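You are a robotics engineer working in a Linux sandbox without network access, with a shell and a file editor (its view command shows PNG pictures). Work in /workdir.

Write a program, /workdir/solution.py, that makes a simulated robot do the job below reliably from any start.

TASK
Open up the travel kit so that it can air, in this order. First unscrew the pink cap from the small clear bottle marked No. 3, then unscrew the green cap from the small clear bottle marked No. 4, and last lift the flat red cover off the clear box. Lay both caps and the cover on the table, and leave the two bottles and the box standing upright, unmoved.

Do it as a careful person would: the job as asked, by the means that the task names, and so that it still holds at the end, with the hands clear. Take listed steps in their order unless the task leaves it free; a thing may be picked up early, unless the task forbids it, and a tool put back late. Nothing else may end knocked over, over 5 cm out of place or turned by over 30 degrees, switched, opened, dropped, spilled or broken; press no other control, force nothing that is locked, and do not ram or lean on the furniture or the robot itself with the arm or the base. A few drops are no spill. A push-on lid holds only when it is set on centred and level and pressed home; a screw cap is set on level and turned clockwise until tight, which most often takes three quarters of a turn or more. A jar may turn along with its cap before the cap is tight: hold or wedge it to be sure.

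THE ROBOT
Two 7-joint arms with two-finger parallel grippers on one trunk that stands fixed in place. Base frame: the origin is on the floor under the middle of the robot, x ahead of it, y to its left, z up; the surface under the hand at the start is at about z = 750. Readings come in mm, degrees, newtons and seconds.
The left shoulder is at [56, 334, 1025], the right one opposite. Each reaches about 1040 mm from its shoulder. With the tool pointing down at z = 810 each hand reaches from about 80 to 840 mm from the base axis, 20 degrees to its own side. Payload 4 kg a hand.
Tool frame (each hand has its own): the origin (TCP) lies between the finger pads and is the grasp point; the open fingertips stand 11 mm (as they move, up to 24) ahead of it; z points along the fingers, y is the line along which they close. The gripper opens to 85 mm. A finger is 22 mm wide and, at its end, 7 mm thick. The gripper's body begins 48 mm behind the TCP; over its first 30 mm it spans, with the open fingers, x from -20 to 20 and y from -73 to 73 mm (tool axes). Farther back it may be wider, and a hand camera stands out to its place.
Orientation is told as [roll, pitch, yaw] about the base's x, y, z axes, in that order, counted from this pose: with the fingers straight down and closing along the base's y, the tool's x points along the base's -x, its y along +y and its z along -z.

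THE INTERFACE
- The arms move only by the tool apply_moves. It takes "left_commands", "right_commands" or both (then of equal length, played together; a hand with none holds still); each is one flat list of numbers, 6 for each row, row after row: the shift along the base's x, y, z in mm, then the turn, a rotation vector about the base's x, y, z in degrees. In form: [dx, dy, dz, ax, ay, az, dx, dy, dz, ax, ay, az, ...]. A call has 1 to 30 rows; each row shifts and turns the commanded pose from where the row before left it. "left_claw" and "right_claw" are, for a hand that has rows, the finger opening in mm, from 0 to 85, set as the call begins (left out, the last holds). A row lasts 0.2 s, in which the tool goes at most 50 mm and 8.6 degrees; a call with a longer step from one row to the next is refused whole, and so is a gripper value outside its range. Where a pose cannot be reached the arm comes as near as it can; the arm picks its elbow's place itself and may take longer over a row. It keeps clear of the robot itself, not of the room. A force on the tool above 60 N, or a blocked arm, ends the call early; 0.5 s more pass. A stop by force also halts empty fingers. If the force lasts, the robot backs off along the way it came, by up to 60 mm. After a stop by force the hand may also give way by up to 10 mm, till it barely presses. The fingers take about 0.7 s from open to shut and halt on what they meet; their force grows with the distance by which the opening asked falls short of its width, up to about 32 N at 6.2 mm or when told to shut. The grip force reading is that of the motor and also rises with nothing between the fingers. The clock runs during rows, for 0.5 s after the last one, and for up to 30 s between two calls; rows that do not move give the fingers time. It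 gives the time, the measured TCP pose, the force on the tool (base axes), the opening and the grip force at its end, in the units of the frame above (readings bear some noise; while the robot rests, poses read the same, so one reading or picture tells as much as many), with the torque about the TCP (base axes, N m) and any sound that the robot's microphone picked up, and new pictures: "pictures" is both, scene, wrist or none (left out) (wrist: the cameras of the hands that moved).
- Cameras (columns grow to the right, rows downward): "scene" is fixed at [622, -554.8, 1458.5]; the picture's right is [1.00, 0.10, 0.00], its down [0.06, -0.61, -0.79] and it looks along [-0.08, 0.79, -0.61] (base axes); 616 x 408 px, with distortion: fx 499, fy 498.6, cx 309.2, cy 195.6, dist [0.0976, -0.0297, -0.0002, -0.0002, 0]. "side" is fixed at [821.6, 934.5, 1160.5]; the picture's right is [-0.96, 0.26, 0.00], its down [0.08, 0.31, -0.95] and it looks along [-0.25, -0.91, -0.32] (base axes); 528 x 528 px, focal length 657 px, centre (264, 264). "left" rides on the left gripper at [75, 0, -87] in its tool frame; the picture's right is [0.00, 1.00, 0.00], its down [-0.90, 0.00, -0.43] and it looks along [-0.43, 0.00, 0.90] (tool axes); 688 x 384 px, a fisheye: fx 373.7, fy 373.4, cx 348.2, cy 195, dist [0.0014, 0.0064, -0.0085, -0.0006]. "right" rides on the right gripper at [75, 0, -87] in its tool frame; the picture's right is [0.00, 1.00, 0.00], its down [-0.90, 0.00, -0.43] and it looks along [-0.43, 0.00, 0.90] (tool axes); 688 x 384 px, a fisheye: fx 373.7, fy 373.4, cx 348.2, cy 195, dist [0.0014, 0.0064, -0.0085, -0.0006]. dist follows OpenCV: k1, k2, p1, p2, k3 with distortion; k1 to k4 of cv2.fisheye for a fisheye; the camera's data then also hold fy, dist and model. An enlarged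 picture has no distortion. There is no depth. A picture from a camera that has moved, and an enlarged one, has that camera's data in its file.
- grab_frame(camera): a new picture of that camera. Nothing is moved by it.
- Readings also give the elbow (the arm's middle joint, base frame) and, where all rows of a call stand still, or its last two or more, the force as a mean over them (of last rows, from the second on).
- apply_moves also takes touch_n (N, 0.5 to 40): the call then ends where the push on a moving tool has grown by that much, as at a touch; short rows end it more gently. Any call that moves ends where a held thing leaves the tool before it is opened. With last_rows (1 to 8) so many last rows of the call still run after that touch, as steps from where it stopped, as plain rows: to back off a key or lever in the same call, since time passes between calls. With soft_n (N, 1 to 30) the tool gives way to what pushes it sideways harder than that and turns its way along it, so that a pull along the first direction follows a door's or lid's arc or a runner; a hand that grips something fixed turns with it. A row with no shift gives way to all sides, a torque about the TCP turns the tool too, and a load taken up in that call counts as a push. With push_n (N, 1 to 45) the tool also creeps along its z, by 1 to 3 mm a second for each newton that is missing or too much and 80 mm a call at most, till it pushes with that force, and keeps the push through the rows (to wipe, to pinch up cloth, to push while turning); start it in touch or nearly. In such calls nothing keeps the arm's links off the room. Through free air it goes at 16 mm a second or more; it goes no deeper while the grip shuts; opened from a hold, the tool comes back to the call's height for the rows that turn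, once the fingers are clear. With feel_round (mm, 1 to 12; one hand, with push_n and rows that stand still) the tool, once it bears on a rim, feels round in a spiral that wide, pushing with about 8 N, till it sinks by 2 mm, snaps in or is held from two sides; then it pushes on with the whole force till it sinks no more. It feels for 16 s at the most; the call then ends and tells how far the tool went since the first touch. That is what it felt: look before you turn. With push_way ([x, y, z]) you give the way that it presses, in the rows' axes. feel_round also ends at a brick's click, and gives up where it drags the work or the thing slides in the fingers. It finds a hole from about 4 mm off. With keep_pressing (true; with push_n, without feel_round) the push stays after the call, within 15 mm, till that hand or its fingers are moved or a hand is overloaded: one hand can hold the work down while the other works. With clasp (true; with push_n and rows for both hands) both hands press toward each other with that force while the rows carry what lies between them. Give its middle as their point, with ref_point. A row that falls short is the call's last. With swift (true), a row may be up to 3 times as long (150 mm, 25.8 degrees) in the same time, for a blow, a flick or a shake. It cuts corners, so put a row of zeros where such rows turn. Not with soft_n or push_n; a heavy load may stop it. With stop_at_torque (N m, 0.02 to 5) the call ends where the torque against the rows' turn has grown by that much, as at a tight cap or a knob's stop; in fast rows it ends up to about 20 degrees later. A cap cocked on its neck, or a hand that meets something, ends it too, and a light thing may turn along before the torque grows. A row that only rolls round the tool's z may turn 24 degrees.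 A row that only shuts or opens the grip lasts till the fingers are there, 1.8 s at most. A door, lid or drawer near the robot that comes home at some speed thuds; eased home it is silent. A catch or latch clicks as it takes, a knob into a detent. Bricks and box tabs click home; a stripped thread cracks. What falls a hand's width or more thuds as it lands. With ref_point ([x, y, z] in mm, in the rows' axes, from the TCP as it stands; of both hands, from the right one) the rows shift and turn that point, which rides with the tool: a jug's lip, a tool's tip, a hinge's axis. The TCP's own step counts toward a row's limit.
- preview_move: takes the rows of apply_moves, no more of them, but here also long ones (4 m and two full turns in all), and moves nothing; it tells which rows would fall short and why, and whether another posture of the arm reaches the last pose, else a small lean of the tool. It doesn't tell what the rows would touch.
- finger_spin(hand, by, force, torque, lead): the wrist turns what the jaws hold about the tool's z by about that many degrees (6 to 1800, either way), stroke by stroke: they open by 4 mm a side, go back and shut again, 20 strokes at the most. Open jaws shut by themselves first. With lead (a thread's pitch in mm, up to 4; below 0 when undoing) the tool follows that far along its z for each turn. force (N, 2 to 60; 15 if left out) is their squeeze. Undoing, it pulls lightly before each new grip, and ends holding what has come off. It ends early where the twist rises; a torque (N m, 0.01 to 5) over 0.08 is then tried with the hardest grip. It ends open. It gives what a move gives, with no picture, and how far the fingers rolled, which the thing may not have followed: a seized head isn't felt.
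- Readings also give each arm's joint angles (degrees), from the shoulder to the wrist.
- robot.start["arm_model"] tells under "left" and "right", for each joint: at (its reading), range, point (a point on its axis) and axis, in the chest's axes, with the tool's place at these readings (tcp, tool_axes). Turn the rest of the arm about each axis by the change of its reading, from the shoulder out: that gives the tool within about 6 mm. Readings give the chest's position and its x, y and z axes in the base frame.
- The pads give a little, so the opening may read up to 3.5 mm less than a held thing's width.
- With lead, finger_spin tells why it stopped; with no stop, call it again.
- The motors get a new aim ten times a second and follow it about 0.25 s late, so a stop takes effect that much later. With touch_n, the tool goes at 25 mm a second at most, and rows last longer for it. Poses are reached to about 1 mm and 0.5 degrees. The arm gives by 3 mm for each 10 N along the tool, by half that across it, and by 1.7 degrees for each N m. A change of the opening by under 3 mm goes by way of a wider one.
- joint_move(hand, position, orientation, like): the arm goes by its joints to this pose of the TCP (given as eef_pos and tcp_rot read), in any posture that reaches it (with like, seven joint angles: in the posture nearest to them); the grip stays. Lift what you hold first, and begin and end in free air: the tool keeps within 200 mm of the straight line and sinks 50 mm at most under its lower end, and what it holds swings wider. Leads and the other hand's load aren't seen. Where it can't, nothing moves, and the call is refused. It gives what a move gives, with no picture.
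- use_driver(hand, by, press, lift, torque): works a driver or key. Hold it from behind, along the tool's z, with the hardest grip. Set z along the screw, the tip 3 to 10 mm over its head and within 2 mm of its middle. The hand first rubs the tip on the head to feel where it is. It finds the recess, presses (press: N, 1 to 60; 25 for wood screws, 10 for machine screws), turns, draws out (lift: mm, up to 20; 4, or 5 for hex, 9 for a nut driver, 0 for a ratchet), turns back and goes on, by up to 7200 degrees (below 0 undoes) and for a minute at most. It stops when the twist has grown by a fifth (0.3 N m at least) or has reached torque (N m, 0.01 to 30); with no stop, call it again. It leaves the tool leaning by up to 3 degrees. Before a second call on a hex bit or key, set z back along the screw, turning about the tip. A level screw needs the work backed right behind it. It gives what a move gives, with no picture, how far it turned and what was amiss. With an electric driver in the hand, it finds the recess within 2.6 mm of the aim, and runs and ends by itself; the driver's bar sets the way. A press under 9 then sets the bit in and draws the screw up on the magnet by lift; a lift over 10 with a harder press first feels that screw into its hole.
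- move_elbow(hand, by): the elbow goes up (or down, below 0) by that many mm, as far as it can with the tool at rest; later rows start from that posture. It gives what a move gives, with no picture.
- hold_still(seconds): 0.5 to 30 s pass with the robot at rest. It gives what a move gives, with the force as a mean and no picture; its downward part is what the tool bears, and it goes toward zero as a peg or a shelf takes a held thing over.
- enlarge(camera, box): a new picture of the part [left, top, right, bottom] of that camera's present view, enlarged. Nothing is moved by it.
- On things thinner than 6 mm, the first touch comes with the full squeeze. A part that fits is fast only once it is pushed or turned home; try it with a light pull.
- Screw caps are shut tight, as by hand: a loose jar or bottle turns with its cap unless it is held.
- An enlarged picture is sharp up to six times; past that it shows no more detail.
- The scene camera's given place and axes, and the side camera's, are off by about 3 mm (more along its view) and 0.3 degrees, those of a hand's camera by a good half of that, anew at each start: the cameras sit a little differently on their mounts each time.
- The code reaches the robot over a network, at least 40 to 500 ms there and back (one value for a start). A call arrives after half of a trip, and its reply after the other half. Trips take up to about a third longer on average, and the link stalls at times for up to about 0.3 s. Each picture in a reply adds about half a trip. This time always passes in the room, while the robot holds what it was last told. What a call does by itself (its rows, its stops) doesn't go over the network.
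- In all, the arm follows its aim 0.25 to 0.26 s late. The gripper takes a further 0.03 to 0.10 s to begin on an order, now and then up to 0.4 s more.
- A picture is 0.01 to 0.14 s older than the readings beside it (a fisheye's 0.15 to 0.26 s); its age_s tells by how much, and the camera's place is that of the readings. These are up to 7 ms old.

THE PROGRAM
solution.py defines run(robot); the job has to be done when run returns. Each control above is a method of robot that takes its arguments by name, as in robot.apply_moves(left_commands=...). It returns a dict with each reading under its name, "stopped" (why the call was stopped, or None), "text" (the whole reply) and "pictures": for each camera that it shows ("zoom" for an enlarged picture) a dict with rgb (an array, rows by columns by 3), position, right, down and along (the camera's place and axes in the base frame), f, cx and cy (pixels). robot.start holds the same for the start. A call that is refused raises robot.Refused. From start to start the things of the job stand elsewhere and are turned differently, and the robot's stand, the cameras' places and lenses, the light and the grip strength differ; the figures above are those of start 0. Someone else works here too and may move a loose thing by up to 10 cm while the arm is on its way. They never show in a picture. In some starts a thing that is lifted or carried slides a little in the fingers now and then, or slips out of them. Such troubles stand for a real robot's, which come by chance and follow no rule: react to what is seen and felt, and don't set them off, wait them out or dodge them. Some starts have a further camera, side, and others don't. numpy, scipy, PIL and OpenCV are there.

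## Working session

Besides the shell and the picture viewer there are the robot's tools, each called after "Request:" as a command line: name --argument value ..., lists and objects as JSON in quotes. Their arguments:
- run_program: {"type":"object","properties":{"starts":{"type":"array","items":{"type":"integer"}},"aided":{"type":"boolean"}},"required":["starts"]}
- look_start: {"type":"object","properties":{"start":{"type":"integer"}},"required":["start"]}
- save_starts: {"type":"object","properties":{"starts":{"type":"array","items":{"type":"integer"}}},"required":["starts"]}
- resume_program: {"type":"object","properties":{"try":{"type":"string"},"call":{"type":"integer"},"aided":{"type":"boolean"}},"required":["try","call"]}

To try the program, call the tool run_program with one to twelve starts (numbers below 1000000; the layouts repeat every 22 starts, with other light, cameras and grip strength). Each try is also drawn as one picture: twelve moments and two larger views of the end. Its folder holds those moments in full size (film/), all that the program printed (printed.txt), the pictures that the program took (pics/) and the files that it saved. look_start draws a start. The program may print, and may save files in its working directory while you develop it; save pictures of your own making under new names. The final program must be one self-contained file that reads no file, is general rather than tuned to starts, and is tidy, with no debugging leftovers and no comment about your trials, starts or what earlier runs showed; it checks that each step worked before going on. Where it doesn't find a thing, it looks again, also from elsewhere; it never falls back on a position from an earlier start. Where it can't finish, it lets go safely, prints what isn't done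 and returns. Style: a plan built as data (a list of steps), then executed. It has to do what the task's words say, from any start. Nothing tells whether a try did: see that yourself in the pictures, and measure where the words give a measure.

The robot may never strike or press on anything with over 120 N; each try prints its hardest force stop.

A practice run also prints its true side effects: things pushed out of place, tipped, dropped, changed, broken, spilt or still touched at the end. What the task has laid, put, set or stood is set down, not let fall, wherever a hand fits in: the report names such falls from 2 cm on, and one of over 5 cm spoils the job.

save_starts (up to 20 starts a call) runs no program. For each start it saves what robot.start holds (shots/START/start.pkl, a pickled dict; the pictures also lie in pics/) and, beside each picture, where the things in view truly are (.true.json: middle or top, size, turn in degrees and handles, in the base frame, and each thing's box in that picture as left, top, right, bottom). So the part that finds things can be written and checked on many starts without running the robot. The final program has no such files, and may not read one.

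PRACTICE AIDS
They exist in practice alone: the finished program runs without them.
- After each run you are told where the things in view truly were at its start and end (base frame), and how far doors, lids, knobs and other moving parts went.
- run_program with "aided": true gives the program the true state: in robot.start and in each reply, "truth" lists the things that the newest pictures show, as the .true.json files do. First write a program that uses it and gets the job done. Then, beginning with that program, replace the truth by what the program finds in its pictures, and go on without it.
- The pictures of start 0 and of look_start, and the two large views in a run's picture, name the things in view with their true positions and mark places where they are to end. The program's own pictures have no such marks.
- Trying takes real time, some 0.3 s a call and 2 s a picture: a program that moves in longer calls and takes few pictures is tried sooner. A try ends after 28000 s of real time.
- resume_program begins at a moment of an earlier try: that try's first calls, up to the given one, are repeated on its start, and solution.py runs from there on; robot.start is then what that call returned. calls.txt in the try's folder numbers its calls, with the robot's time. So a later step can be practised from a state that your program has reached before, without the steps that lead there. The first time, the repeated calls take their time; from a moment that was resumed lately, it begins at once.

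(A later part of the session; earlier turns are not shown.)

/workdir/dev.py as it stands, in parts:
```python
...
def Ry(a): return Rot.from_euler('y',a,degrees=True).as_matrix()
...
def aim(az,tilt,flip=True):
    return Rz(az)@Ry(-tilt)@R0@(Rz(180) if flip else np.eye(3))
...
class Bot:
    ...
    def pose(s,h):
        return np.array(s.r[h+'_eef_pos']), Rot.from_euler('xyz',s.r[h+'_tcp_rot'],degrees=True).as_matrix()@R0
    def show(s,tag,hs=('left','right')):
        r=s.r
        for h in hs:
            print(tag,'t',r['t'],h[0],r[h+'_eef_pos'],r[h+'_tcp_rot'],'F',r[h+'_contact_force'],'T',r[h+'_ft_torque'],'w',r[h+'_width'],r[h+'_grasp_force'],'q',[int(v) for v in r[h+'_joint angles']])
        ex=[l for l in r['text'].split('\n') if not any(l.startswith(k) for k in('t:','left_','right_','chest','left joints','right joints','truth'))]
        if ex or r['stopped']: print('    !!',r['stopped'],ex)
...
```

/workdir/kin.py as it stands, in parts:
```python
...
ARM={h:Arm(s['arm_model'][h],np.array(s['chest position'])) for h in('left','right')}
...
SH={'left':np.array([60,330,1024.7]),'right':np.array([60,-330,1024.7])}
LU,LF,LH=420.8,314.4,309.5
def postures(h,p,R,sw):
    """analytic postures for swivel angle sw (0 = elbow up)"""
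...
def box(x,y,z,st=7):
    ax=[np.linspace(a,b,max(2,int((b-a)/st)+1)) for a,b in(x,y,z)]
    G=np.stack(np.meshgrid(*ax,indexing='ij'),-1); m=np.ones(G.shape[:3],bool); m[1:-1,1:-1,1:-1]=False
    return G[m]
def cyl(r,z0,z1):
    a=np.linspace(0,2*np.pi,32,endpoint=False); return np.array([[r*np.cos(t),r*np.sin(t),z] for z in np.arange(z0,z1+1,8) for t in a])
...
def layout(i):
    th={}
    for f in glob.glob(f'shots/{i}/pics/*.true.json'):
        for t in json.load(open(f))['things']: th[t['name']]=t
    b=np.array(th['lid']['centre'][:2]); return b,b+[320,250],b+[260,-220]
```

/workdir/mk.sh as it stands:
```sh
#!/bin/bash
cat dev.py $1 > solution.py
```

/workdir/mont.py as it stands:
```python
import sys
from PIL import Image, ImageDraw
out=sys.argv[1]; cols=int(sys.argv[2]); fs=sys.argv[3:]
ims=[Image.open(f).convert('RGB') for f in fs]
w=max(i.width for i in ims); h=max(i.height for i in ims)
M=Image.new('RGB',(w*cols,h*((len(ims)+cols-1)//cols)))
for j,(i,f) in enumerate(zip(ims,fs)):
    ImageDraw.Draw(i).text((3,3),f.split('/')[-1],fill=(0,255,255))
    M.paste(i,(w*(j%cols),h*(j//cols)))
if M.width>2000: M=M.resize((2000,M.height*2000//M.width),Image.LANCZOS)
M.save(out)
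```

```bash
cd /workdir; cat >> kin.py <<'E'
def link(a,b,r,hw):
    a=np.array(a,float);b=np.array(b,float);P=[]
    for t in np.linspace(0,1,int(np.linalg.norm(b-a)/4)+2):
        c=a+t*(b-a)
        for an in np.linspace(0,2*np.pi,8,endpoint=False):
            for x in np.linspace(-hw,hw,7): P.append([x,c[0]+r*np.cos(an),c[1]+r*np.sin(an)])
    return np.array(P)
def handpts(w):
    dy=(85.4-w)/2; dz=np.sqrt(57.5**2-(37-dy)**2)-44; tip=11+dz
    an=np.arctan2(37,44)-np.arctan2(37-dy,44+dz)
    cp=np.array([30.6,-83.5])+np.array([31.5*np.cos(an)+4.1*np.sin(an),31.5*np.sin(an)-4.1*np.cos(an)])
    fj=(50.2-dy,-33.5+dz); fo=(68.2-dy,-40+dz)
    F=np.concatenate([box((-11,11),(w/2,w/2+7.5),(tip-38,tip),3),link((13.2,-77.5),fj,6,19.5),link(fj,fo,6,13.5),link((w/2+8,tip-32),fo,4,13.5),link(cp,fo,6,19.5),link((30.6,-83.5),cp,7,13)])
    cam=box((-12,12),(-20,20),(-11,11),4)@Ry(-25.5).T+[70,0,-93]
    P=[F,F*[1,-1,1],box((-18,18),(-38,38),(-90,-66)),cyl(36,-140,-90),cyl(44,-350,-140),box((-58,-35),(-18,18),(-118,-78),5),cam,box((35,62),(-8,8),(-120,-98),5),box((40,85),(-46,46),(-160,-130),6)]
    return np.concatenate(P)
E
cat > t2.py <<'E'
from kin import *
H=handpts(34); T=handpts(38); 
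for pitch,hh,fl in[(16,786,1),(20,781,1),(25,777,1),(30,778,0),(35,774,0)]:
    R=aim(0,90-pitch,fl); ph=np.array([0,0,hh])-11*R[:,2]; HP=ph+H@R.T; tree=cKDTree(HP)
    print('pitch',pitch,fl,'table clearance',HP[:,2].min()-750)
    for tilt in(0,20,30,40,50,60):
      for flip in (True,False):
        row=[]
        for az in range(0,181,15):
            R2=aim(az,tilt,flip); pt=np.array([0,0,826.])-16*R2[:,2]
            row.append(int(tree.query(pt+T@R2.T)[0].min()))
        print('   tilt',tilt,int(flip),row)
E
python3 t2.py
```

```text
pitch 16 1 table clearance 4.778546303290341
   tilt 0 1 [11, 7, 6, 7, 6, 5, 8, 5, 6, 7, 6, 7, 11]
   tilt 0 0 [11, 7, 6, 7, 6, 5, 8, 5, 6, 7, 6, 7, 11]
   tilt 20 1 [1, 1, 3, 0, 0, 1, 7, 4, 4, 6, 8, 10, 13]
   tilt 20 0 [2, 0, 1, 0, 0, 1, 7, 4, 4, 6, 8, 10, 13]
   tilt 30 1 [1, 0, 0, 0, 0, 0, 7, 5, 3, 6, 9, 11, 15]
   tilt 30 0 [1, 0, 0, 0, 0, 0, 7, 5, 3, 6, 9, 11, 15]
   tilt 40 1 [0, 0, 0, 0, 0, 1, 9, 6, 3, 4, 8, 12, 16]
   tilt 40 0 [0, 0, 0, 0, 0, 1, 9, 6, 3, 4, 8, 12, 16]
   tilt 50 1 [0, 0, 0, 0, 0, 2, 9, 6, 4, 3, 7, 11, 15]
   tilt 50 0 [0, 0, 0, 0, 0, 2, 9, 6, 4, 3, 7, 11, 15]
   tilt 60 1 [0, 0, 0, 0, 0, 8, 8, 6, 4, 3, 6, 10, 14]
   tilt 60 0 [0, 0, 0, 0, 0, 8, 8, 6, 4, 3, 6, 10, 14]
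pitch 20 1 table clearance 6.937620750401834
   tilt 0 1 [12, 10, 8, 7, 2, 1, 2, 1, 2, 7, 8, 10, 12]
   tilt 0 0 [12, 10, 8, 7, 2, 1, 2, 1, 2, 7, 8, 10, 12]
   tilt 20 1 [2, 1, 0, 0, 0, 0, 2, 5, 6, 8, 11, 13, 15]
   tilt 20 0 [1, 0, 0, 0, 0, 0, 2, 5, 6, 8, 11, 13, 15]
   tilt 30 1 [0, 0, 0, 0, 0, 0, 2, 6, 5, 7, 10, 14, 17]
   tilt 30 0 [1, 0, 0, 0, 0, 0, 2, 6, 5, 7, 10, 14, 17]
   tilt 40 1 [0, 0, 0, 0, 0, 0, 3, 7, 4, 6, 9, 13, 18]
   tilt 40 0 [0, 0, 0, 0, 0, 0, 3, 7, 4, 6, 9, 13, 18]
   tilt 50 1 [0, 0, 0, 0, 0, 1, 10, 7, 4, 4, 7, 13, 18]
   tilt 50 0 [0, 0, 0, 0, 0, 1, 10, 7, 4, 4, 7, 13, 18]
   tilt 60 1 [0, 0, 0, 0, 0, 5, 9, 7, 5, 4, 6, 11, 16]
   tilt 60 0 [0, 0, 0, 0, 0, 5, 9, 7, 5, 4, 6, 11, 16]
pitch 25 1 table clearance 11.799141471630378
   tilt 0 1 [14, 11, 9, 1, 0, 0, 0, 0, 0, 1, 9, 11, 14]
   tilt 0 0 [14, 11, 9, 1, 0, 0, 0, 0, 0, 1, 9, 11, 14]
   tilt 20 1 [1, 0, 0, 0, 0, 0, 0, 0, 6, 10, 12, 14, 17]
   tilt 20 0 [0, 0, 0, 0, 0, 0, 0, 0, 6, 10, 12, 14, 17]
   tilt 30 1 [0, 0, 0, 0, 0, 0, 0, 3, 6, 8, 11, 15, 18]
   tilt 30 0 [0, 0, 0, 0, 0, 0, 0, 3, 6, 8, 11, 15, 18]
   tilt 40 1 [0, 0, 0, 0, 0, 1, 0, 7, 5, 7, 9, 14, 18]
   tilt 40 0 [0, 0, 0, 0, 0, 1, 0, 7, 5, 7, 9, 14, 18]
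   tilt 50 1 [0, 0, 0, 0, 0, 0, 8, 7, 4, 5, 8, 12, 18]
   tilt 50 0 [0, 0, 0, 0, 0, 0, 8, 7, 4, 5, 8, 12, 18]
   tilt 60 1 [0, 0, 0, 0, 0, 3, 7, 7, 5, 5, 7, 10, 16]
   tilt 60 0 [0, 0, 0, 0, 0, 3, 7, 7, 5, 5, 7, 10, 16]
pitch 30 0 table clearance 6.5521636772855345
   tilt 0 1 [10, 7, 4, 2, 0, 0, 0, 0, 0, 2, 4, 7, 10]
   tilt 0 0 [10, 7, 4, 2, 0, 0, 0, 0, 0, 2, 4, 7, 10]
   tilt 20 1 [4, 3, 0, 0, 0, 0, 0, 2, 3, 6, 7, 10, 13]
   tilt 20 0 [1, 2, 0, 0, 0, 0, 0, 2, 3, 6, 7, 10, 13]
   tilt 30 1 [1, 0, 0, 0, 0, 0, 1, 1, 2, 5, 8, 11, 15]
   tilt 30 0 [0, 0, 0, 0, 0, 0, 1, 1, 2, 5, 8, 11, 15]
   tilt 40 1 [0, 0, 0, 0, 0, 0, 0, 4, 1, 3, 6, 10, 15]
   tilt 40 0 [0, 0, 0, 0, 0, 0, 0, 4, 1, 3, 6, 10, 15]
   tilt 50 1 [0, 0, 0, 0, 0, 0, 2, 4, 2, 2, 5, 9, 14]
   tilt 50 0 [0, 0, 0, 0, 0, 0, 2, 4, 2, 2, 5, 9, 14]
   tilt 60 1 [0, 0, 0, 0, 0, 1, 2, 4, 3, 1, 4, 7, 13]
   tilt 60 0 [0, 0, 0, 0, 0, 1, 2, 4, 3, 1, 4, 7, 13]
pitch 35 0 table clearance 7.889185758802
   tilt 0 1 [11, 7, 4, 1, 0, 0, 0, 0, 0, 1, 4, 7, 11]
   tilt 0 0 [11, 7, 4, 1, 0, 0, 0, 0, 0, 1, 4, 7, 11]
   tilt 20 1 [2, 0, 0, 0, 0, 0, 0, 0, 1, 5, 7, 10, 13]
   tilt 20 0 [1, 0, 0, 0, 0, 0, 0, 0, 1, 5, 7, 10, 13]
   tilt 30 1 [0, 0, 0, 0, 0, 0, 0, 0, 2, 5, 8, 11, 15]
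   tilt 30 0 [0, 0, 0, 0, 0, 0, 0, 0, 2, 5, 8, 11, 15]
   tilt 40 1 [0, 0, 0, 0, 0, 0, 1, 3, 1, 4, 7, 11, 15]
   tilt 40 0 [0, 0, 0, 0, 0, 0, 1, 3, 1, 4, 7, 11, 15]
   tilt 50 1 [0, 0, 0, 0, 0, 0, 1, 3, 2, 2, 6, 9, 14]
   tilt 50 0 [0, 0, 0, 0, 0, 0, 1, 3, 2, 2, 6, 9, 14]
   tilt 60 1 [0, 0, 0, 0, 0, 0, 0, 3, 2, 1, 4, 8, 12]
   tilt 60 0 [0, 0, 0, 0, 0, 0, 0, 3, 2, 1, 4, 8, 12]
```

```bash
cd /workdir; cat > t3.py <<'E'
from kin import *
H=handpts(34); T=handpts(44)
for pitch,hh in[(18,784),(20,782)]:
    R=aim(0,90-pitch,1); ph=np.array([0,0,hh])-11*R[:,2]; HP=ph+H@R.T; tree=cKDTree(HP)
    print('pitch',pitch,'table clearance',HP[:,2].min()-750,'  az',list(range(70,141,5)))
    for tilt in(45,50,55,60,65,70,75):
        row=[]
        for az in range(70,141,5):
            R2=aim(az,tilt,1); pt=np.array([0,0,827.])-14*R2[:,2]
            row.append(int(tree.query(pt+T@R2.T)[0].min()))
        print('   tilt',tilt,row,'lowest',(pt+T@R2.T)[:,2].min().round())
def ok(h,p,R,reach=724):
    if np.linalg.norm(p-LH*R[:,2]-SH[h])>reach: return False
    for sw in(0,30,-30,60,-60):
        for q,E,W in postures(h,p,R,sw):
            if np.all(q>ARM[h].lo+4) and np.all(q<ARM[h].hi-4): return True
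    return False
def rng(h,xy,z,tilt,back):
    a=[az for az in range(-130,131,2) if ok(h,np.r_[xy,z]-back*aim(az,tilt)[:,2],aim(az,tilt))]
    return (min(a),max(a)) if a else None
for i in range(22):
    b,pk,gr=layout(i); s=f'{i:2d}'
    for xy,near,far in((pk,'left','right'),(gr,'right','left')):
        sg=1 if near=='left' else -1
        hn=rng(near,xy,782,70,11); tf=rng(far,xy,827,68,14); hf=rng(far,xy,782,70,11); tn=rng(near,xy,827,60,14)
        f=lambda r: None if r is None else sorted([sg*r[0],sg*r[1]])
        hn,tf,hf,tn=map(f,(hn,tf,hf,tn))
        A=None if tf is None else tf[1]-max(tf[0],hn[0]+90)
        B=None if hf is None else min(tn[1],hf[1]-90)-tn[0]
        s+=f' | {xy} hold near {hn} turn far {tf} stroke {A}; other {B}'
    print(s)
E
python3 t3.py
```

```text
pitch 18 table clearance 6.3412345542514   az [70, 75, 80, 85, 90, 95, 100, 105, 110, 115, 120, 125, 130, 135, 140]
   tilt 45 [0, 0, 1, 3, 7, 8, 7, 5, 4, 3, 2, 1, 2, 3, 3] lowest 813.0
   tilt 50 [0, 0, 2, 7, 9, 8, 7, 6, 5, 3, 3, 1, 2, 2, 3] lowest 813.0
   tilt 55 [1, 2, 6, 10, 9, 7, 7, 6, 4, 4, 3, 2, 1, 2, 3] lowest 813.0
   tilt 60 [1, 5, 8, 9, 8, 7, 6, 5, 5, 4, 3, 2, 1, 2, 2] lowest 813.0
   tilt 65 [0, 4, 6, 6, 4, 5, 6, 5, 5, 4, 3, 2, 1, 1, 2] lowest 813.0
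   tilt 70 [1, 1, 2, 2, 2, 1, 3, 5, 5, 4, 4, 3, 2, 1, 2] lowest 804.0
   tilt 75 [0, 0, 0, 0, 0, 1, 0, 2, 4, 4, 4, 3, 2, 2, 2] lowest 795.0
pitch 20 table clearance 7.937620750401834   az [70, 75, 80, 85, 90, 95, 100, 105, 110, 115, 120, 125, 130, 135, 140]
   tilt 45 [0, 1, 0, 2, 6, 8, 7, 6, 4, 3, 2, 2, 3, 3, 4] lowest 813.0
   tilt 50 [0, 0, 1, 5, 9, 8, 7, 6, 5, 3, 3, 2, 2, 3, 4] lowest 813.0
   tilt 55 [0, 1, 5, 9, 9, 8, 7, 6, 5, 4, 3, 2, 2, 3, 3] lowest 813.0
   tilt 60 [1, 4, 8, 9, 8, 7, 7, 6, 5, 4, 3, 3, 2, 2, 3] lowest 813.0
   tilt 65 [0, 3, 5, 5, 4, 5, 6, 6, 5, 4, 4, 3, 2, 2, 3] lowest 813.0
   tilt 70 [0, 1, 2, 1, 1, 2, 3, 5, 5, 4, 4, 3, 2, 2, 3] lowest 804.0
   tilt 75 [0, 0, 0, 0, 0, 0, 0, 1, 5, 4, 4, 3, 3, 3, 3] lowest 795.0
 0 | [840. 392.] hold near [-60, 68] turn far None stroke None; other None | [780. -78.] hold near [-88, 48] turn far [-28, 88] stroke 86; other 86
 1 | [790. 151.] hold near [-84, 56] turn far [-16, 82] stroke 76; other 76 | [ 730. -319.] hold near [-86, 84] turn far [8, 80] stroke 72; other 80
 2 | [790. 159.] hold near [-84, 56] turn far [-14, 82] stroke 76; other 76 | [ 730. -311.] hold near [-86, 82] turn far [6, 82] stroke 76; other 80
 3 | [790. 242.] hold near [-80, 66] turn far [0, 76] stroke 66; other 66 | [ 730. -228.] hold near [-92, 74] turn far [-10, 90] stroke 92; other 94
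 4 | [790. 355.] hold near [-72, 76] turn far [28, 60] stroke 32; other 40 | [ 730. -115.] hold near [-96, 60] turn far [-28, 96] stroke 102; other 104
 5 | [790. 263.] hold near [-78, 68] turn far [4, 74] stroke 62; other 64 | [ 730. -207.] hold near [-92, 72] turn far [-14, 90] stroke 92; other 96
 6 | [790. 363.] hold near [-70, 76] turn far [30, 56] stroke 26; other 36 | [ 730. -107.] hold near [-96, 60] turn far [-30, 96] stroke 102; other 104
 7 | [813. 200.] hold near [-78, 58] turn far [-4, 74] stroke 62; other 62 | [ 753. -270.] hold near [-84, 74] turn far [0, 82] stroke 76; other 78
 8 | [807. 300.] hold near [-72, 68] turn far [16, 66] stroke 48; other 48 | [ 747. -170.] hold near [-92, 64] turn far [-18, 90] stroke 92; other 92
 9 | [840. 228.] hold near [-72, 56] turn far [6, 66] stroke 48; other 48 | [ 780. -242.] hold near [-82, 68] turn far [-2, 78] stroke 70; other 70
10 | [840. 157.] hold near [-74, 48] turn far [-8, 72] stroke 56; other 56 | [ 780. -313.] hold near [-76, 74] turn far [14, 70] stroke 56; other 58
11 | [790. 196.] hold near [-82, 62] turn far [-8, 80] stroke 72; other 72 | [ 730. -274.] hold near [-88, 80] turn far [-2, 86] stroke 84; other 86
12 | [890. 269.] hold near [-60, 52] turn far None stroke None; other None | [ 830. -201.] hold near [-74, 56] turn far [-2, 70] stroke 54; other 56
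13 | [840. 308.] hold near [-66, 64] turn far [26, 52] stroke 26; other 26 | [ 780. -162.] hold near [-86, 58] turn far [-16, 84] stroke 80; other 80
14 | [840. 260.] hold near [-70, 60] turn far [12, 62] stroke 42; other 42 | [ 780. -210.] hold near [-84, 64] turn far [-8, 80] stroke 74; other 76
15 | [840. 334.] hold near [-64, 66] turn far None stroke None; other None | [ 780. -136.] hold near [-86, 56] turn far [-20, 86] stroke 82; other 82
16 | [890. 213.] hold near [-62, 46] turn far [14, 54] stroke 26; other 24 | [ 830. -257.] hold near [-72, 60] turn far [10, 66] stroke 48; other 46
17 | [840. 121.] hold near [-74, 44] turn far [-14, 74] stroke 58; other 58 | [ 780. -349.] hold near [-74, 76] turn far [22, 64] stroke 42; other 48
18 | [840. 121.] hold near [-74, 44] turn far [-14, 74] stroke 58; other 58 | [ 780. -349.] hold near [-74, 76] turn far [22, 64] stroke 42; other 48
19 | [840. 179.] hold near [-74, 52] turn far [-4, 70] stroke 54; other 54 | [ 780. -291.] hold near [-78, 72] turn far [8, 74] stroke 62; other 64
20 | [798. 200.] hold near [-80, 60] turn far [-6, 78] stroke 68; other 68 | [ 738. -270.] hold near [-88, 78] turn far [-2, 84] stroke 82; other 84
21 | [840. 160.] hold near [-74, 50] turn far [-8, 72] stroke 56; other 56 | [ 780. -310.] hold near [-76, 74] turn far [12, 70] stroke 56; other 58
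```

```bash
cd /workdir; cat >> dev.py <<'E'
import builtins
def print(*a):
    with open('log.txt','a') as f: builtins.print(*a,file=f)
class Bot2(Bot):
    def __init__(s,robot):
        super().__init__(robot); s.cmd={h:s.pose(h) for h in('left','right')}
    def path(s,h,poses,step=40,turn=8):
        p0,Q=s.cmd[h]; out=[]
        for p,R in poses:
            p=np.array(p,float); R=Q if R is None else R
            d=p-p0; w=Rot.from_matrix(R@Q.T).as_rotvec(degrees=True)
            n=int(max(np.linalg.norm(d)/step,np.linalg.norm(w)/turn))+1
            out+=[np.r_[d/n,w/n]]*n; p0,Q=p,R
        return out,(p0,Q)
    def mv(s,h,poses,step=40,turn=8,claw=None,tag='mv',wait=0,pre=0,**kw):
        rows,end=s.path(h,poses,step,turn); rows=[np.zeros(6)]*pre+rows+[np.zeros(6)]*wait
        if claw is not None: kw[h+'_claw']=claw
        for i in range(0,len(rows),30):
            s.r=s.robot.apply_moves(**{h+'_commands':[float(x) for x in np.ravel(rows[i:i+30])]},**kw)
            if s.r['stopped']: break
        s.show(tag,[h])
        p,R=s.pose(h); e=np.linalg.norm(p-end[0]); ea=np.degrees(Rot.from_matrix(R@end[1].T).magnitude())
        if s.r['stopped'] or e>6: s.cmd[h]=(p,R); print('    off by',e.round(1),ea.round(1))
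        else: s.cmd[h]=end
        return s.r
    def claw(s,h,w,n=4,tag='claw',**kw):
        s.r=s.robot.apply_moves(**{h+'_commands':[0.]*6*n,h+'_claw':w},**kw); s.show(tag,[h]); return s.r
    def near(s,xy,cam='scene',r=120):
        q=s.robot.grab_frame(camera=cam)
        print('    T',[(t['name'][-6:],t['centre'],t.get('yaw'),t.get('tilt')) for t in q.get('truth',[]) if 'centre' in t and np.hypot(t['centre'][0]-xy[0],t['centre'][1]-xy[1])<r])
    def zoom(s,cam,p,half):
        c=s.robot.start['pictures'][cam]; d=np.array(p)-c['position']; z=d@c['along']
        u=c['cx']+c['f']*d@c['right']/z; v=c['cy']+c['f']*d@c['down']/z; k=c['f']*half/z
        H,W=c['rgb'].shape[:2]
        return s.robot.enlarge(camera=cam,box=[int(max(0,u-k)),int(max(0,v-k)),int(min(W,u+k)),int(min(H,v+k))])
def at(p,az,tilt,back):
    R=aim(az,tilt); return np.array(p,float)-back*R[:,2],R
E
cat > last.sh <<'E'
#!/bin/bash
D=$(ls -d /workdir/runs/* | tail -1); echo $D; cut -c1-${1:-170} $(find $D -name log.txt)
E
cat > e5.py <<'E'
def run(robot):
    b=Bot2(robot); xy=[790,151]
    ha=-62
    H=lambda back,z=782: at(xy+[z],ha,70,back)
    T=lambda az,back=14,z=827: at(xy+[z],az,60,back)
    p=b.cmd['left'][0]
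    b.mv('left',[([560,330,1000],aim(ha,0))])
    b.mv('left',[H(90,900),H(90)],pictures='wrist',claw=70)
    b.mv('left',[H(11)],step=15)
    b.claw('left',0,pictures='wrist')
    b.near(xy)
    b.mv('right',[([520,-200,1000],aim(30,0))])
    b.mv('right',[T(30,100,900),T(30,100)],pictures='wrist',claw=40)
    b.mv('right',[T(30,50)],step=15,pictures='wrist')
    b.mv('right',[T(22)],step=8,pictures='both')
    b.zoom('scene',xy+[830],130)
    b.near(xy)
    for k in range(3):
        b.claw('right',0); b.show('   ',['left'])
        for a in (30,38,46,54):
            b.mv('right',[T(a)],turn=4,wait=2,tag=f'turn{a}'); b.near(xy)
        if k==0: b.zoom('scene',xy+[830],130)
        b.claw('right',38,n=3)
        b.mv('right',[T(a) for a in (46,38,30,22)])
    b.mv('right',[T(22,80)],step=15)
    b.claw('left',70)
    b.mv('left',[H(90)],step=15)
    b.near(xy)
E
./mk.sh e5.py
```

```text
(no output)
```

Request:
run_program --starts '[1]' --aided true

```text
start 1: the program ran to its end; ended at 74 s after 49 calls; force stops 0; side effects: none; picture: runs/007_start1/film.png
truly, at the start (base frame, mm): travel bottle middle [790.0, 151.0, 790.0], turned -90.0 degrees; travel bottle middle [730.0, -319.0, 790.0], turned -90.0 degrees; travel box middle [470.0, -99.0, 780.0], turned 0.0 degrees; lid middle [470.0, -99.0, 809.0], turned 0.0 degrees; travel bottle cap middle [790.0, 151.0, 823.0], turned -90.0 degrees; travel bottle cap middle [730.0, -319.0, 823.0], turned -90.0 degrees
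truly, at the end (base frame, mm): travel bottle middle [790.0, 150.0, 790.0], turned -90.0 degrees; travel bottle middle [730.0, -319.0, 790.0], turned -90.0 degrees; travel box middle [470.0, -99.0, 780.0], turned 0.0 degrees; travel bottle cap middle [790.0, 150.0, 824.0], turned 5.0 degrees; lid middle [470.0, -99.0, 809.0], turned 0.0 degrees; artificial flower pot middle [1073.0, 245.0, 848.0], turned -90.0 degrees; lens solution bottle middle [1095.0, 149.0, 828.0], turned 94.0 degrees; lens solution bottle cap middle [1095.0, 149.0, 902.0], turned 94.0 degrees; lens solution bottle flip lid middle [1095.0, 148.0, 913.0], turned to -0.0 degrees (shut 0.0, open 150.0); travel bottle cap middle [730.0, -319.0, 823.0], turned -90.0 degrees
truly, parts that move: lens solution bottle flip lid turns from 0 (shut) to 150 (open) degrees: -0 at the start, -0 to -0 on the way, -0 at the end
```

```bash
cd /workdir; ./last.sh 200; D=$(ls -d runs/* | tail -1); ls $D $D/pics
```

```text
/workdir/runs/007_start1
mv t 3.7 l [558.7, 330.6, 998.6] [0.0, 0.0, 118.1] F [-0.3, 0.9, -0.1] T [0.0, -0.01, -0.01] w 84.8 0.1 q [0, 27, 0, 78, 0, 73, 62]
mv t 6.9 l [749.2, 225.2, 812.6] [0.0, 70.1, 118.1] F [-0.2, 0.7, 0.8] T [-0.02, 0.0, -0.01] w 70.6 0.1 q [-34, 76, -37, 75, -55, 42, 133]
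mv t 8.9 l [783.8, 160.7, 784.8] [0.1, 70.1, 118.2] F [0.3, -0.7, 0.0] T [-0.03, 0.0, -0.03] w 70.6 0.1 q [-25, 80, -37, 68, -58, 38, 132]
claw t 10.8 l [783.9, 160.2, 785.3] [0.1, 70.1, 118.2] F [-0.2, -0.3, -0.2] T [0.01, -0.01, 0.0] w 33.8 28.7 q [-25, 80, -37, 68, -58, 38, 132]
    T [('bottle', [789.0, 150.0, 790.0], -90.0, 0), ('le cap', [789.0, 150.0, 824.0], -90.0, 0)]
mv t 15.6 r [520.7, -199.9, 1001.6] [-0.1, 0.0, -150.1] F [0.4, 0.1, 0.8] T [0.02, 0.06, -0.01] w 85.2 0.1 q [0, 27, -23, 81, 10, 73, 5]
mv t 19.5 r [715.9, 110.1, 878.1] [0.1, 60.2, -150.0] F [-0.3, 0.1, 0.3] T [-0.02, -0.01, 0.01] w 40.3 0.0 q [49, 53, 23, 91, 11, -23, -29]
mv t 21.8 r [752.7, 131.2, 853.2] [0.1, 60.2, -150.0] F [0.6, 0.4, -0.5] T [0.0, 0.0, -0.01] w 40.3 0.1 q [47, 59, 21, 81, 12, -19, -30]
mv t 23.6 r [779.9, 147.4, 835.2] [-0.1, 60.2, -157.9] F [-0.5, 0.3, 0.8] T [0.04, 0.03, -0.01] w 40.3 0.2 q [53, 66, 30, 71, 0, -10, -33]
    T [('bottle', [789.0, 150.0, 790.0], -90.0, 0), ('le cap', [789.0, 150.0, 824.0], -90.0, 0)]
claw t 26.2 r [780.1, 147.2, 835.9] [0.0, 60.3, -158.3] F [-0.1, -1.5, 1.9] T [-0.04, 0.0, -0.04] w 25.9 28.5 q [53, 67, 31, 71, 0, -10, -33]
    t 26.2 l [783.9, 160.6, 785.2] [0.1, 70.1, 118.3] F [-0.9, 1.7, -0.2] T [0.01, 0.01, 0.02] w 33.8 29.1 q [-25, 80, -37, 68, -58, 38, 132]
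turn30 t 27.7 r [780.4, 145.7, 836.1] [0.3, 60.3, -150.2] F [0.9, -1.1, 2.6] T [-0.06, -0.01, -0.22] w 25.9 28.8 q [45, 64, 19, 72, 11, -15, -29]
    T [('bottle', [789.0, 150.0, 790.0], -90.0, 0), ('le cap', [789.0, 151.0, 824.0], -82.0, 0)]
turn38 t 29.8 r [781.3, 144.8, 836.3] [0.3, 60.3, -142.1] F [0.1, -0.7, 2.4] T [-0.03, 0.02, -0.14] w 25.9 28.9 q [35, 63, 7, 72, 26, -18, -28]
    T [('bottle', [789.0, 151.0, 790.0], -90.0, 0), ('le cap', [789.0, 151.0, 824.0], -74.0, 0)]
turn46 t 31.6 r [782.2, 143.1, 836.2] [0.0, 60.2, -134.2] F [0.6, 0.0, 3.1] T [-0.07, -0.04, -0.07] w 25.9 28.7 q [24, 64, -6, 69, 48, -17, -32]
    T [('bottle', [789.0, 150.0, 790.0], -90.0, 0), ('le cap', [789.0, 150.0, 824.0], -66.0, 0)]
turn54 t 33.6 r [783.2, 142.4, 836.3] [0.4, 60.1, -125.8] F [-0.1, -0.7, 3.9] T [0.01, 0.0, -0.04] w 25.9 28.6 q [12, 69, -26, 64, 85, -11, -48]
    T [('bottle', [789.0, 150.0, 790.0], -90.0, 0), ('le cap', [789.0, 150.0, 824.0], -58.0, 0)]
claw t 35.7 r [783.4, 141.6, 834.7] [0.4, 60.1, -125.8] F [-0.6, 0.2, 0.2] T [-0.02, 0.0, 0.0] w 38.2 0.0 q [12, 69, -25, 64, 84, -11, -47]
mv t 39.0 r [780.5, 146.1, 835.0] [0.3, 60.1, -157.6] F [-0.6, -0.5, -0.6] T [0.01, -0.02, -0.01] w 38.2 0.1 q [53, 67, 31, 71, 2, -10, -35]
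claw t 41.4 r [780.2, 147.1, 835.3] [0.4, 60.1, -157.5] F [0.7, -1.3, 0.4] T [-0.03, 0.0, 0.0] w 25.9 28.5 q [53, 67, 31, 71, 1, -10, -35]
    t 41.4 l [784.2, 160.4, 785.4] [0.0, 70.1, 118.1] F [-1.5, 0.5, 0.3] T [0.02, -0.03, -0.04] w 33.8 29.1 q [-25, 80, -37, 68, -58, 38, 132]
turn30 t 42.9 r [780.8, 145.5, 835.3] [0.3, 60.2, -149.8] F [0.1, -0.4, 0.3] T [-0.02, -0.02, -0.01] w 25.9 29.2 q [44, 64, 20, 72, 14, -16, -32]
    T [('bottle', [789.0, 150.0, 790.0], -90.0, 0), ('le cap', [789.0, 150.0, 824.0], -50.0, 0)]
turn38 t 44.8 r [781.3, 144.4, 835.3] [0.4, 60.2, -141.6] F [-0.3, -0.1, 1.9] T [-0.01, -0.01, 0.0] w 25.9 28.7 q [35, 63, 8, 72, 29, -18, -31]
    T [('bottle', [789.0, 150.0, 790.0], -90.0, 0), ('le cap', [789.0, 150.0, 824.0], -42.0, 0)]
turn46 t 46.6 r [782.1, 143.1, 835.3] [0.2, 60.1, -134.1] F [0.1, 1.2, 1.4] T [0.0, -0.01, 0.0] w 25.9 28.9 q [25, 64, -5, 69, 49, -17, -33]
    T [('bottle', [789.0, 150.0, 790.0], -90.0, 0), ('le cap', [789.0, 150.0, 824.0], -34.0, 0)]
turn54 t 48.6 r [783.5, 142.2, 835.5] [0.1, 60.0, -125.9] F [-0.1, 1.2, 3.4] T [0.0, -0.02, -0.01] w 25.9 28.6 q [13, 68, -25, 64, 86, -12, -50]
    T [('bottle', [789.0, 150.0, 790.0], -90.0, 0), ('le cap', [789.0, 150.0, 824.0], -26.0, 0)]
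claw t 50.4 r [783.5, 141.6, 834.7] [0.1, 60.0, -125.9] F [0.0, 1.1, -0.7] T [-0.02, 0.01, 0.0] w 37.5 0.1 q [13, 68, -25, 64, 86, -12, -49]
mv t 53.8 r [780.2, 146.0, 834.2] [0.6, 60.2, -157.4] F [0.0, 0.4, 1.0] T [-0.01, 0.02, 0.01] w 37.5 0.0 q [53, 67, 31, 71, 1, -10, -34]
claw t 56.4 r [779.9, 146.4, 834.2] [0.5, 60.2, -157.4] F [0.0, 1.2, 0.2] T [0.02, -0.01, 0.01] w 25.7 29.3 q [53, 67, 31, 71, 1, -10, -34]
    t 56.4 l [784.2, 159.8, 785.3] [0.1, 70.1, 118.2] F [0.1, -0.8, 0.0] T [0.03, 0.02, 0.03] w 33.8 28.8 q [-25, 80, -37, 68, -58, 38, 132]
turn30 t 57.9 r [780.5, 144.8, 834.4] [0.3, 60.2, -149.9] F [-0.4, 0.7, -0.2] T [-0.02, -0.02, 0.04] w 25.7 29.1 q [44, 64, 19, 72, 13, -16, -30]
    T [('bottle', [790.0, 150.0, 790.0], -90.0, 0), ('le cap', [789.0, 150.0, 824.0], -19.0, 0)]
turn38 t 59.8 r [781.5, 144.1, 834.9] [0.4, 60.1, -141.6] F [-0.3, 0.5, -0.1] T [0.02, -0.02, -0.01] w 25.7 28.8 q [34, 63, 7, 72, 28, -18, -29]
    T [('bottle', [790.0, 150.0, 790.0], -90.0, 0), ('le cap', [790.0, 150.0, 825.0], -11.0, 0)]
turn46 t 61.6 r [782.1, 142.4, 835.0] [0.3, 60.0, -133.9] F [0.2, 0.6, 0.4] T [-0.02, -0.07, 0.04] w 25.7 28.8 q [24, 64, -6, 69, 49, -17, -32]
    T [('bottle', [790.0, 150.0, 790.0], -90.0, 0), ('le cap', [790.0, 150.0, 825.0], -3.0, 0)]
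turn54 t 63.6 r [783.8, 141.4, 835.0] [0.1, 59.9, -126.0] F [-0.8, 2.0, -0.4] T [0.05, -0.05, 0.0] w 25.7 28.4 q [13, 68, -24, 64, 86, -12, -50]
    T [('bottle', [790.0, 150.0, 790.0], -90.0, 0), ('le cap', [790.0, 150.0, 825.0], 5.0, 0)]
claw t 65.4 r [784.1, 140.7, 835.3] [0.1, 59.9, -126.0] F [-0.1, 0.4, 0.2] T [-0.04, -0.02, 0.0] w 38.2 0.0 q [13, 68, -24, 64, 86, -12, -50]
mv t 68.0 r [780.2, 145.8, 836.2] [-0.2, 60.1, -158.3] F [0.6, -0.2, 0.2] T [0.03, 0.01, 0.06] w 38.2 0.0 q [53, 66, 31, 71, 0, -10, -34]
mv t 69.7 r [727.6, 125.9, 868.4] [0.1, 60.2, -158.0] F [0.9, -0.5, 0.1] T [-0.01, 0.01, 0.02] w 38.2 0.0 q [59, 59, 33, 85, 0, -15, -33]
claw t 71.6 l [784.3, 160.1, 785.1] [0.1, 70.1, 118.2] F [-0.8, 0.4, 0.5] T [0.01, 0.0, 0.0] w 70.3 0.0 q [-25, 80, -37, 68, -58, 38, 132]
mv t 73.5 l [749.2, 225.0, 811.5] [0.1, 70.1, 118.3] F [-0.6, 0.6, 0.8] T [0.0, -0.02, -0.02] w 70.3 0.1 q [-34, 76, -37, 75, -56, 42, 133]
    T [('bottle', [790.0, 150.0, 790.0], -90.0, 0), ('le cap', [790.0, 150.0, 824.0], 5.0, 0)]
runs/007_start1:
calls.txt
film
film.png
log.txt
pics
printed.txt
solution.py

runs/007_start1/pics:
000_left.json
000_left.png
000_right.json
000_right.png
000_scene.json
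000_scene.png
000_side.json
000_side.png
002_left.json
002_left.png
005_left.json
005_left.png
006_scene.json
006_scene.png
008_right.json
008_right.png
010_right.json
010_right.png
011_right.json
011_right.png
011_scene.json
011_scene.png
012_zoom.json
012_zoom.png
013_scene.json
013_scene.png
016_scene.json
016_scene.png
018_scene.json
018_scene.png
020_scene.json
020_scene.png
022_scene.json
022_scene.png
023_zoom.json
023_zoom.png
029_scene.json
029_scene.png
031_scene.json
031_scene.png
033_scene.json
033_scene.png
035_scene.json
035_scene.png
041_scene.json
041_scene.png
043_scene.json
043_scene.png
045_scene.json
045_scene.png
047_scene.json
047_scene.png
054_scene.json
054_scene.png
```

```bash
cd /workdir; P=runs/007_start1/pics; python3 mont.py m0.png 2 $P/002_left.png $P/005_left.png $P/008_right.png $P/011_right.png $P/012_zoom.png $P/023_zoom.png
```

```text
(no output)
```

View /workdir/m0.png

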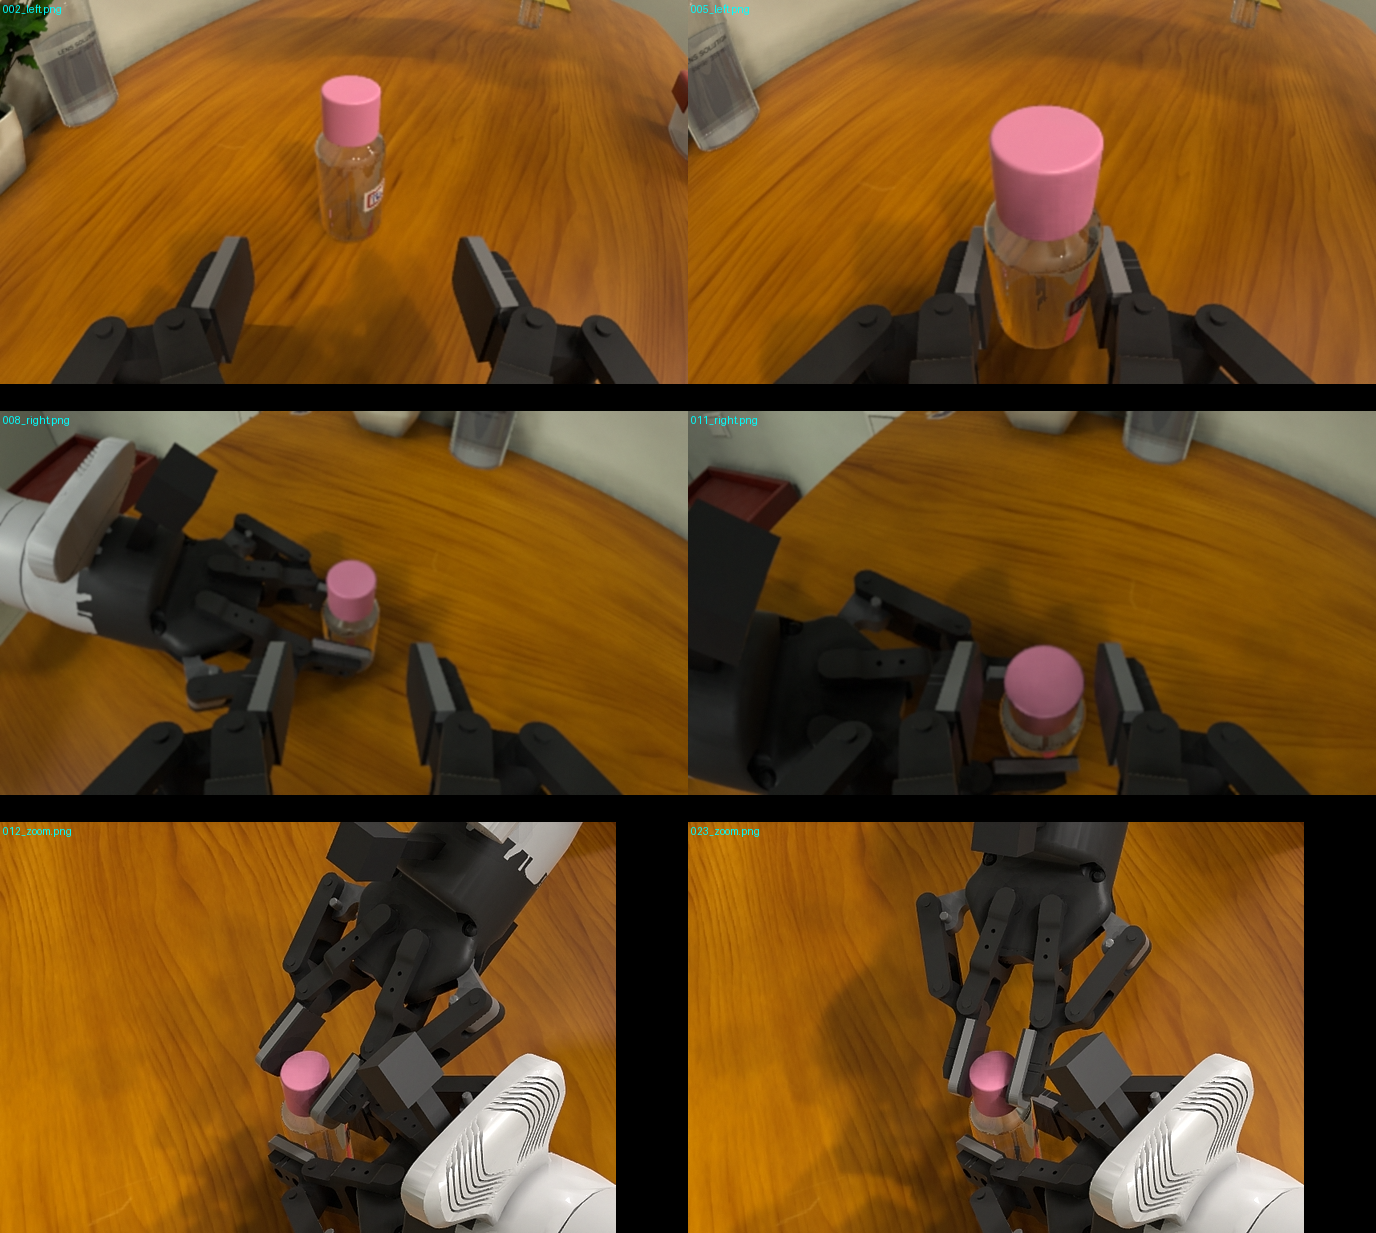

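```bash
cd /workdir; cat >> dev.py <<'E'
def tr(b,xy,r=120):
    print('    T',[(t['name'][-6:],t['centre'],t.get('yaw'),t.get('tilt')) for t in b.r.get('truth',[]) if 'centre' in t and np.hypot(t['centre'][0]-xy[0],t['centre'][1]-xy[1])<r])
E
cat > e6.py <<'E'
def run(robot):
    b=Bot2(robot); xy=[790,151]
    ha=-72
    H=lambda back,z=782: at(xy+[z],ha,70,back)
    T=lambda az,back=14,z=827: at(xy+[z],az+ha,60,back)
    b.mv('left',[([560,330,1000],aim(ha,0))])
    b.mv('left',[H(90,900),H(90)],claw=70)
    b.mv('left',[H(11)],step=15)
    b.claw('left',0)
    b.mv('right',[([520,-200,1000],aim(30,0))])
    b.mv('right',[T(95,100,900),T(95,100)],claw=38)
    b.mv('right',[T(95,50)],step=15)
    b.mv('right',[T(95)],step=8,pictures='scene')
    for a in (85,80,75,70,65,60):
        r=b.mv('right',[T(a)],turn=3,wait=2,tag=f'open{a}',touch_n=4); b.show('   ',['left'])
        if r['stopped']: break
    b.mv('right',[T(a) for a in (85,95,105,115)])
    for a in (120,125,130,135,140,145):
        r=b.mv('right',[T(a)],turn=3,wait=2,tag=f'open{a}',touch_n=4); b.show('   ',['left'])
        if r['stopped']: break
    b.mv('right',[T(a) for a in (120,112,104,96,88,80)])
    for k in range(22):
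        b.claw('right',0,n=2)
        b.mv('right',[T(a,z=827+(a-80)/40*0.5) for a in (87,94,100,107,114,120)],tag=f'turn{k}',wait=1); tr(b,xy)
        r=b.mv('right',[T(120,z=831)],step=2,wait=3,tag='pull'); tr(b,xy)
        if r['right_contact_force'][2]>-2.5:
            r=b.mv('right',[T(120,z=860)],step=2,touch_n=4,tag='lift',pictures='both'); tr(b,xy)
            if not r['stopped']: break
        b.mv('right',[T(120)])
        b.claw('right',38,n=2)
        b.mv('right',[T(a) for a in (114,107,100,94,87,80)])
    b.zoom('scene',xy+[830],90)
    b.mv('right',[T(120,90,z=830)],step=15)
    b.mv('right',[T(120,90,z=740)],step=15); tr(b,xy)
    b.mv('right',[T(120,90,z=720)],step=1,touch_n=3); tr(b,xy)
    b.claw('right',45)
    b.mv('right',[T(120,150,z=780)],step=15)
    b.claw('left',70)
    b.mv('left',[H(90)],step=15,pictures='both')
    b.near(xy)
E
./mk.sh e6.py
```

```text
(no output)
```

Request:
run_program --starts '[1]' --aided true

```text
start 1: the program ran to its end; ended at 164 s after 89 calls; force stops 0; side effects: none; picture: runs/008_start1/film.png
truly, at the start (base frame, mm): travel bottle middle [790.0, 151.0, 790.0], turned -90.0 degrees; travel bottle middle [730.0, -319.0, 790.0], turned -90.0 degrees; travel box middle [470.0, -99.0, 780.0], turned 0.0 degrees; lid middle [470.0, -99.0, 809.0], turned 0.0 degrees; travel bottle cap middle [790.0, 151.0, 823.0], turned -90.0 degrees; travel bottle cap middle [730.0, -319.0, 823.0], turned -90.0 degrees
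truly, at the end (base frame, mm): travel bottle middle [791.0, 151.0, 790.0], turned -89.0 degrees; travel bottle middle [730.0, -319.0, 790.0], turned -90.0 degrees; travel box middle [470.0, -99.0, 780.0], turned 0.0 degrees; travel bottle cap middle [746.0, 102.0, 761.0], turned -52.0 degrees; lid middle [470.0, -99.0, 809.0], turned 0.0 degrees; artificial flower pot middle [1073.0, 245.0, 848.0], turned -90.0 degrees; lens solution bottle middle [1095.0, 149.0, 828.0], turned 94.0 degrees; lens solution bottle cap middle [1095.0, 149.0, 902.0], turned 94.0 degrees; lens solution bottle flip lid middle [1095.0, 148.0, 913.0], turned to -0.0 degrees (shut 0.0, open 150.0); travel bottle cap middle [730.0, -319.0, 823.0], turned -90.0 degrees
truly, parts that move: lens solution bottle flip lid turns from 0 (shut) to 150 (open) degrees: -0 at the start, -0 to -0 on the way, -0 at the end
```

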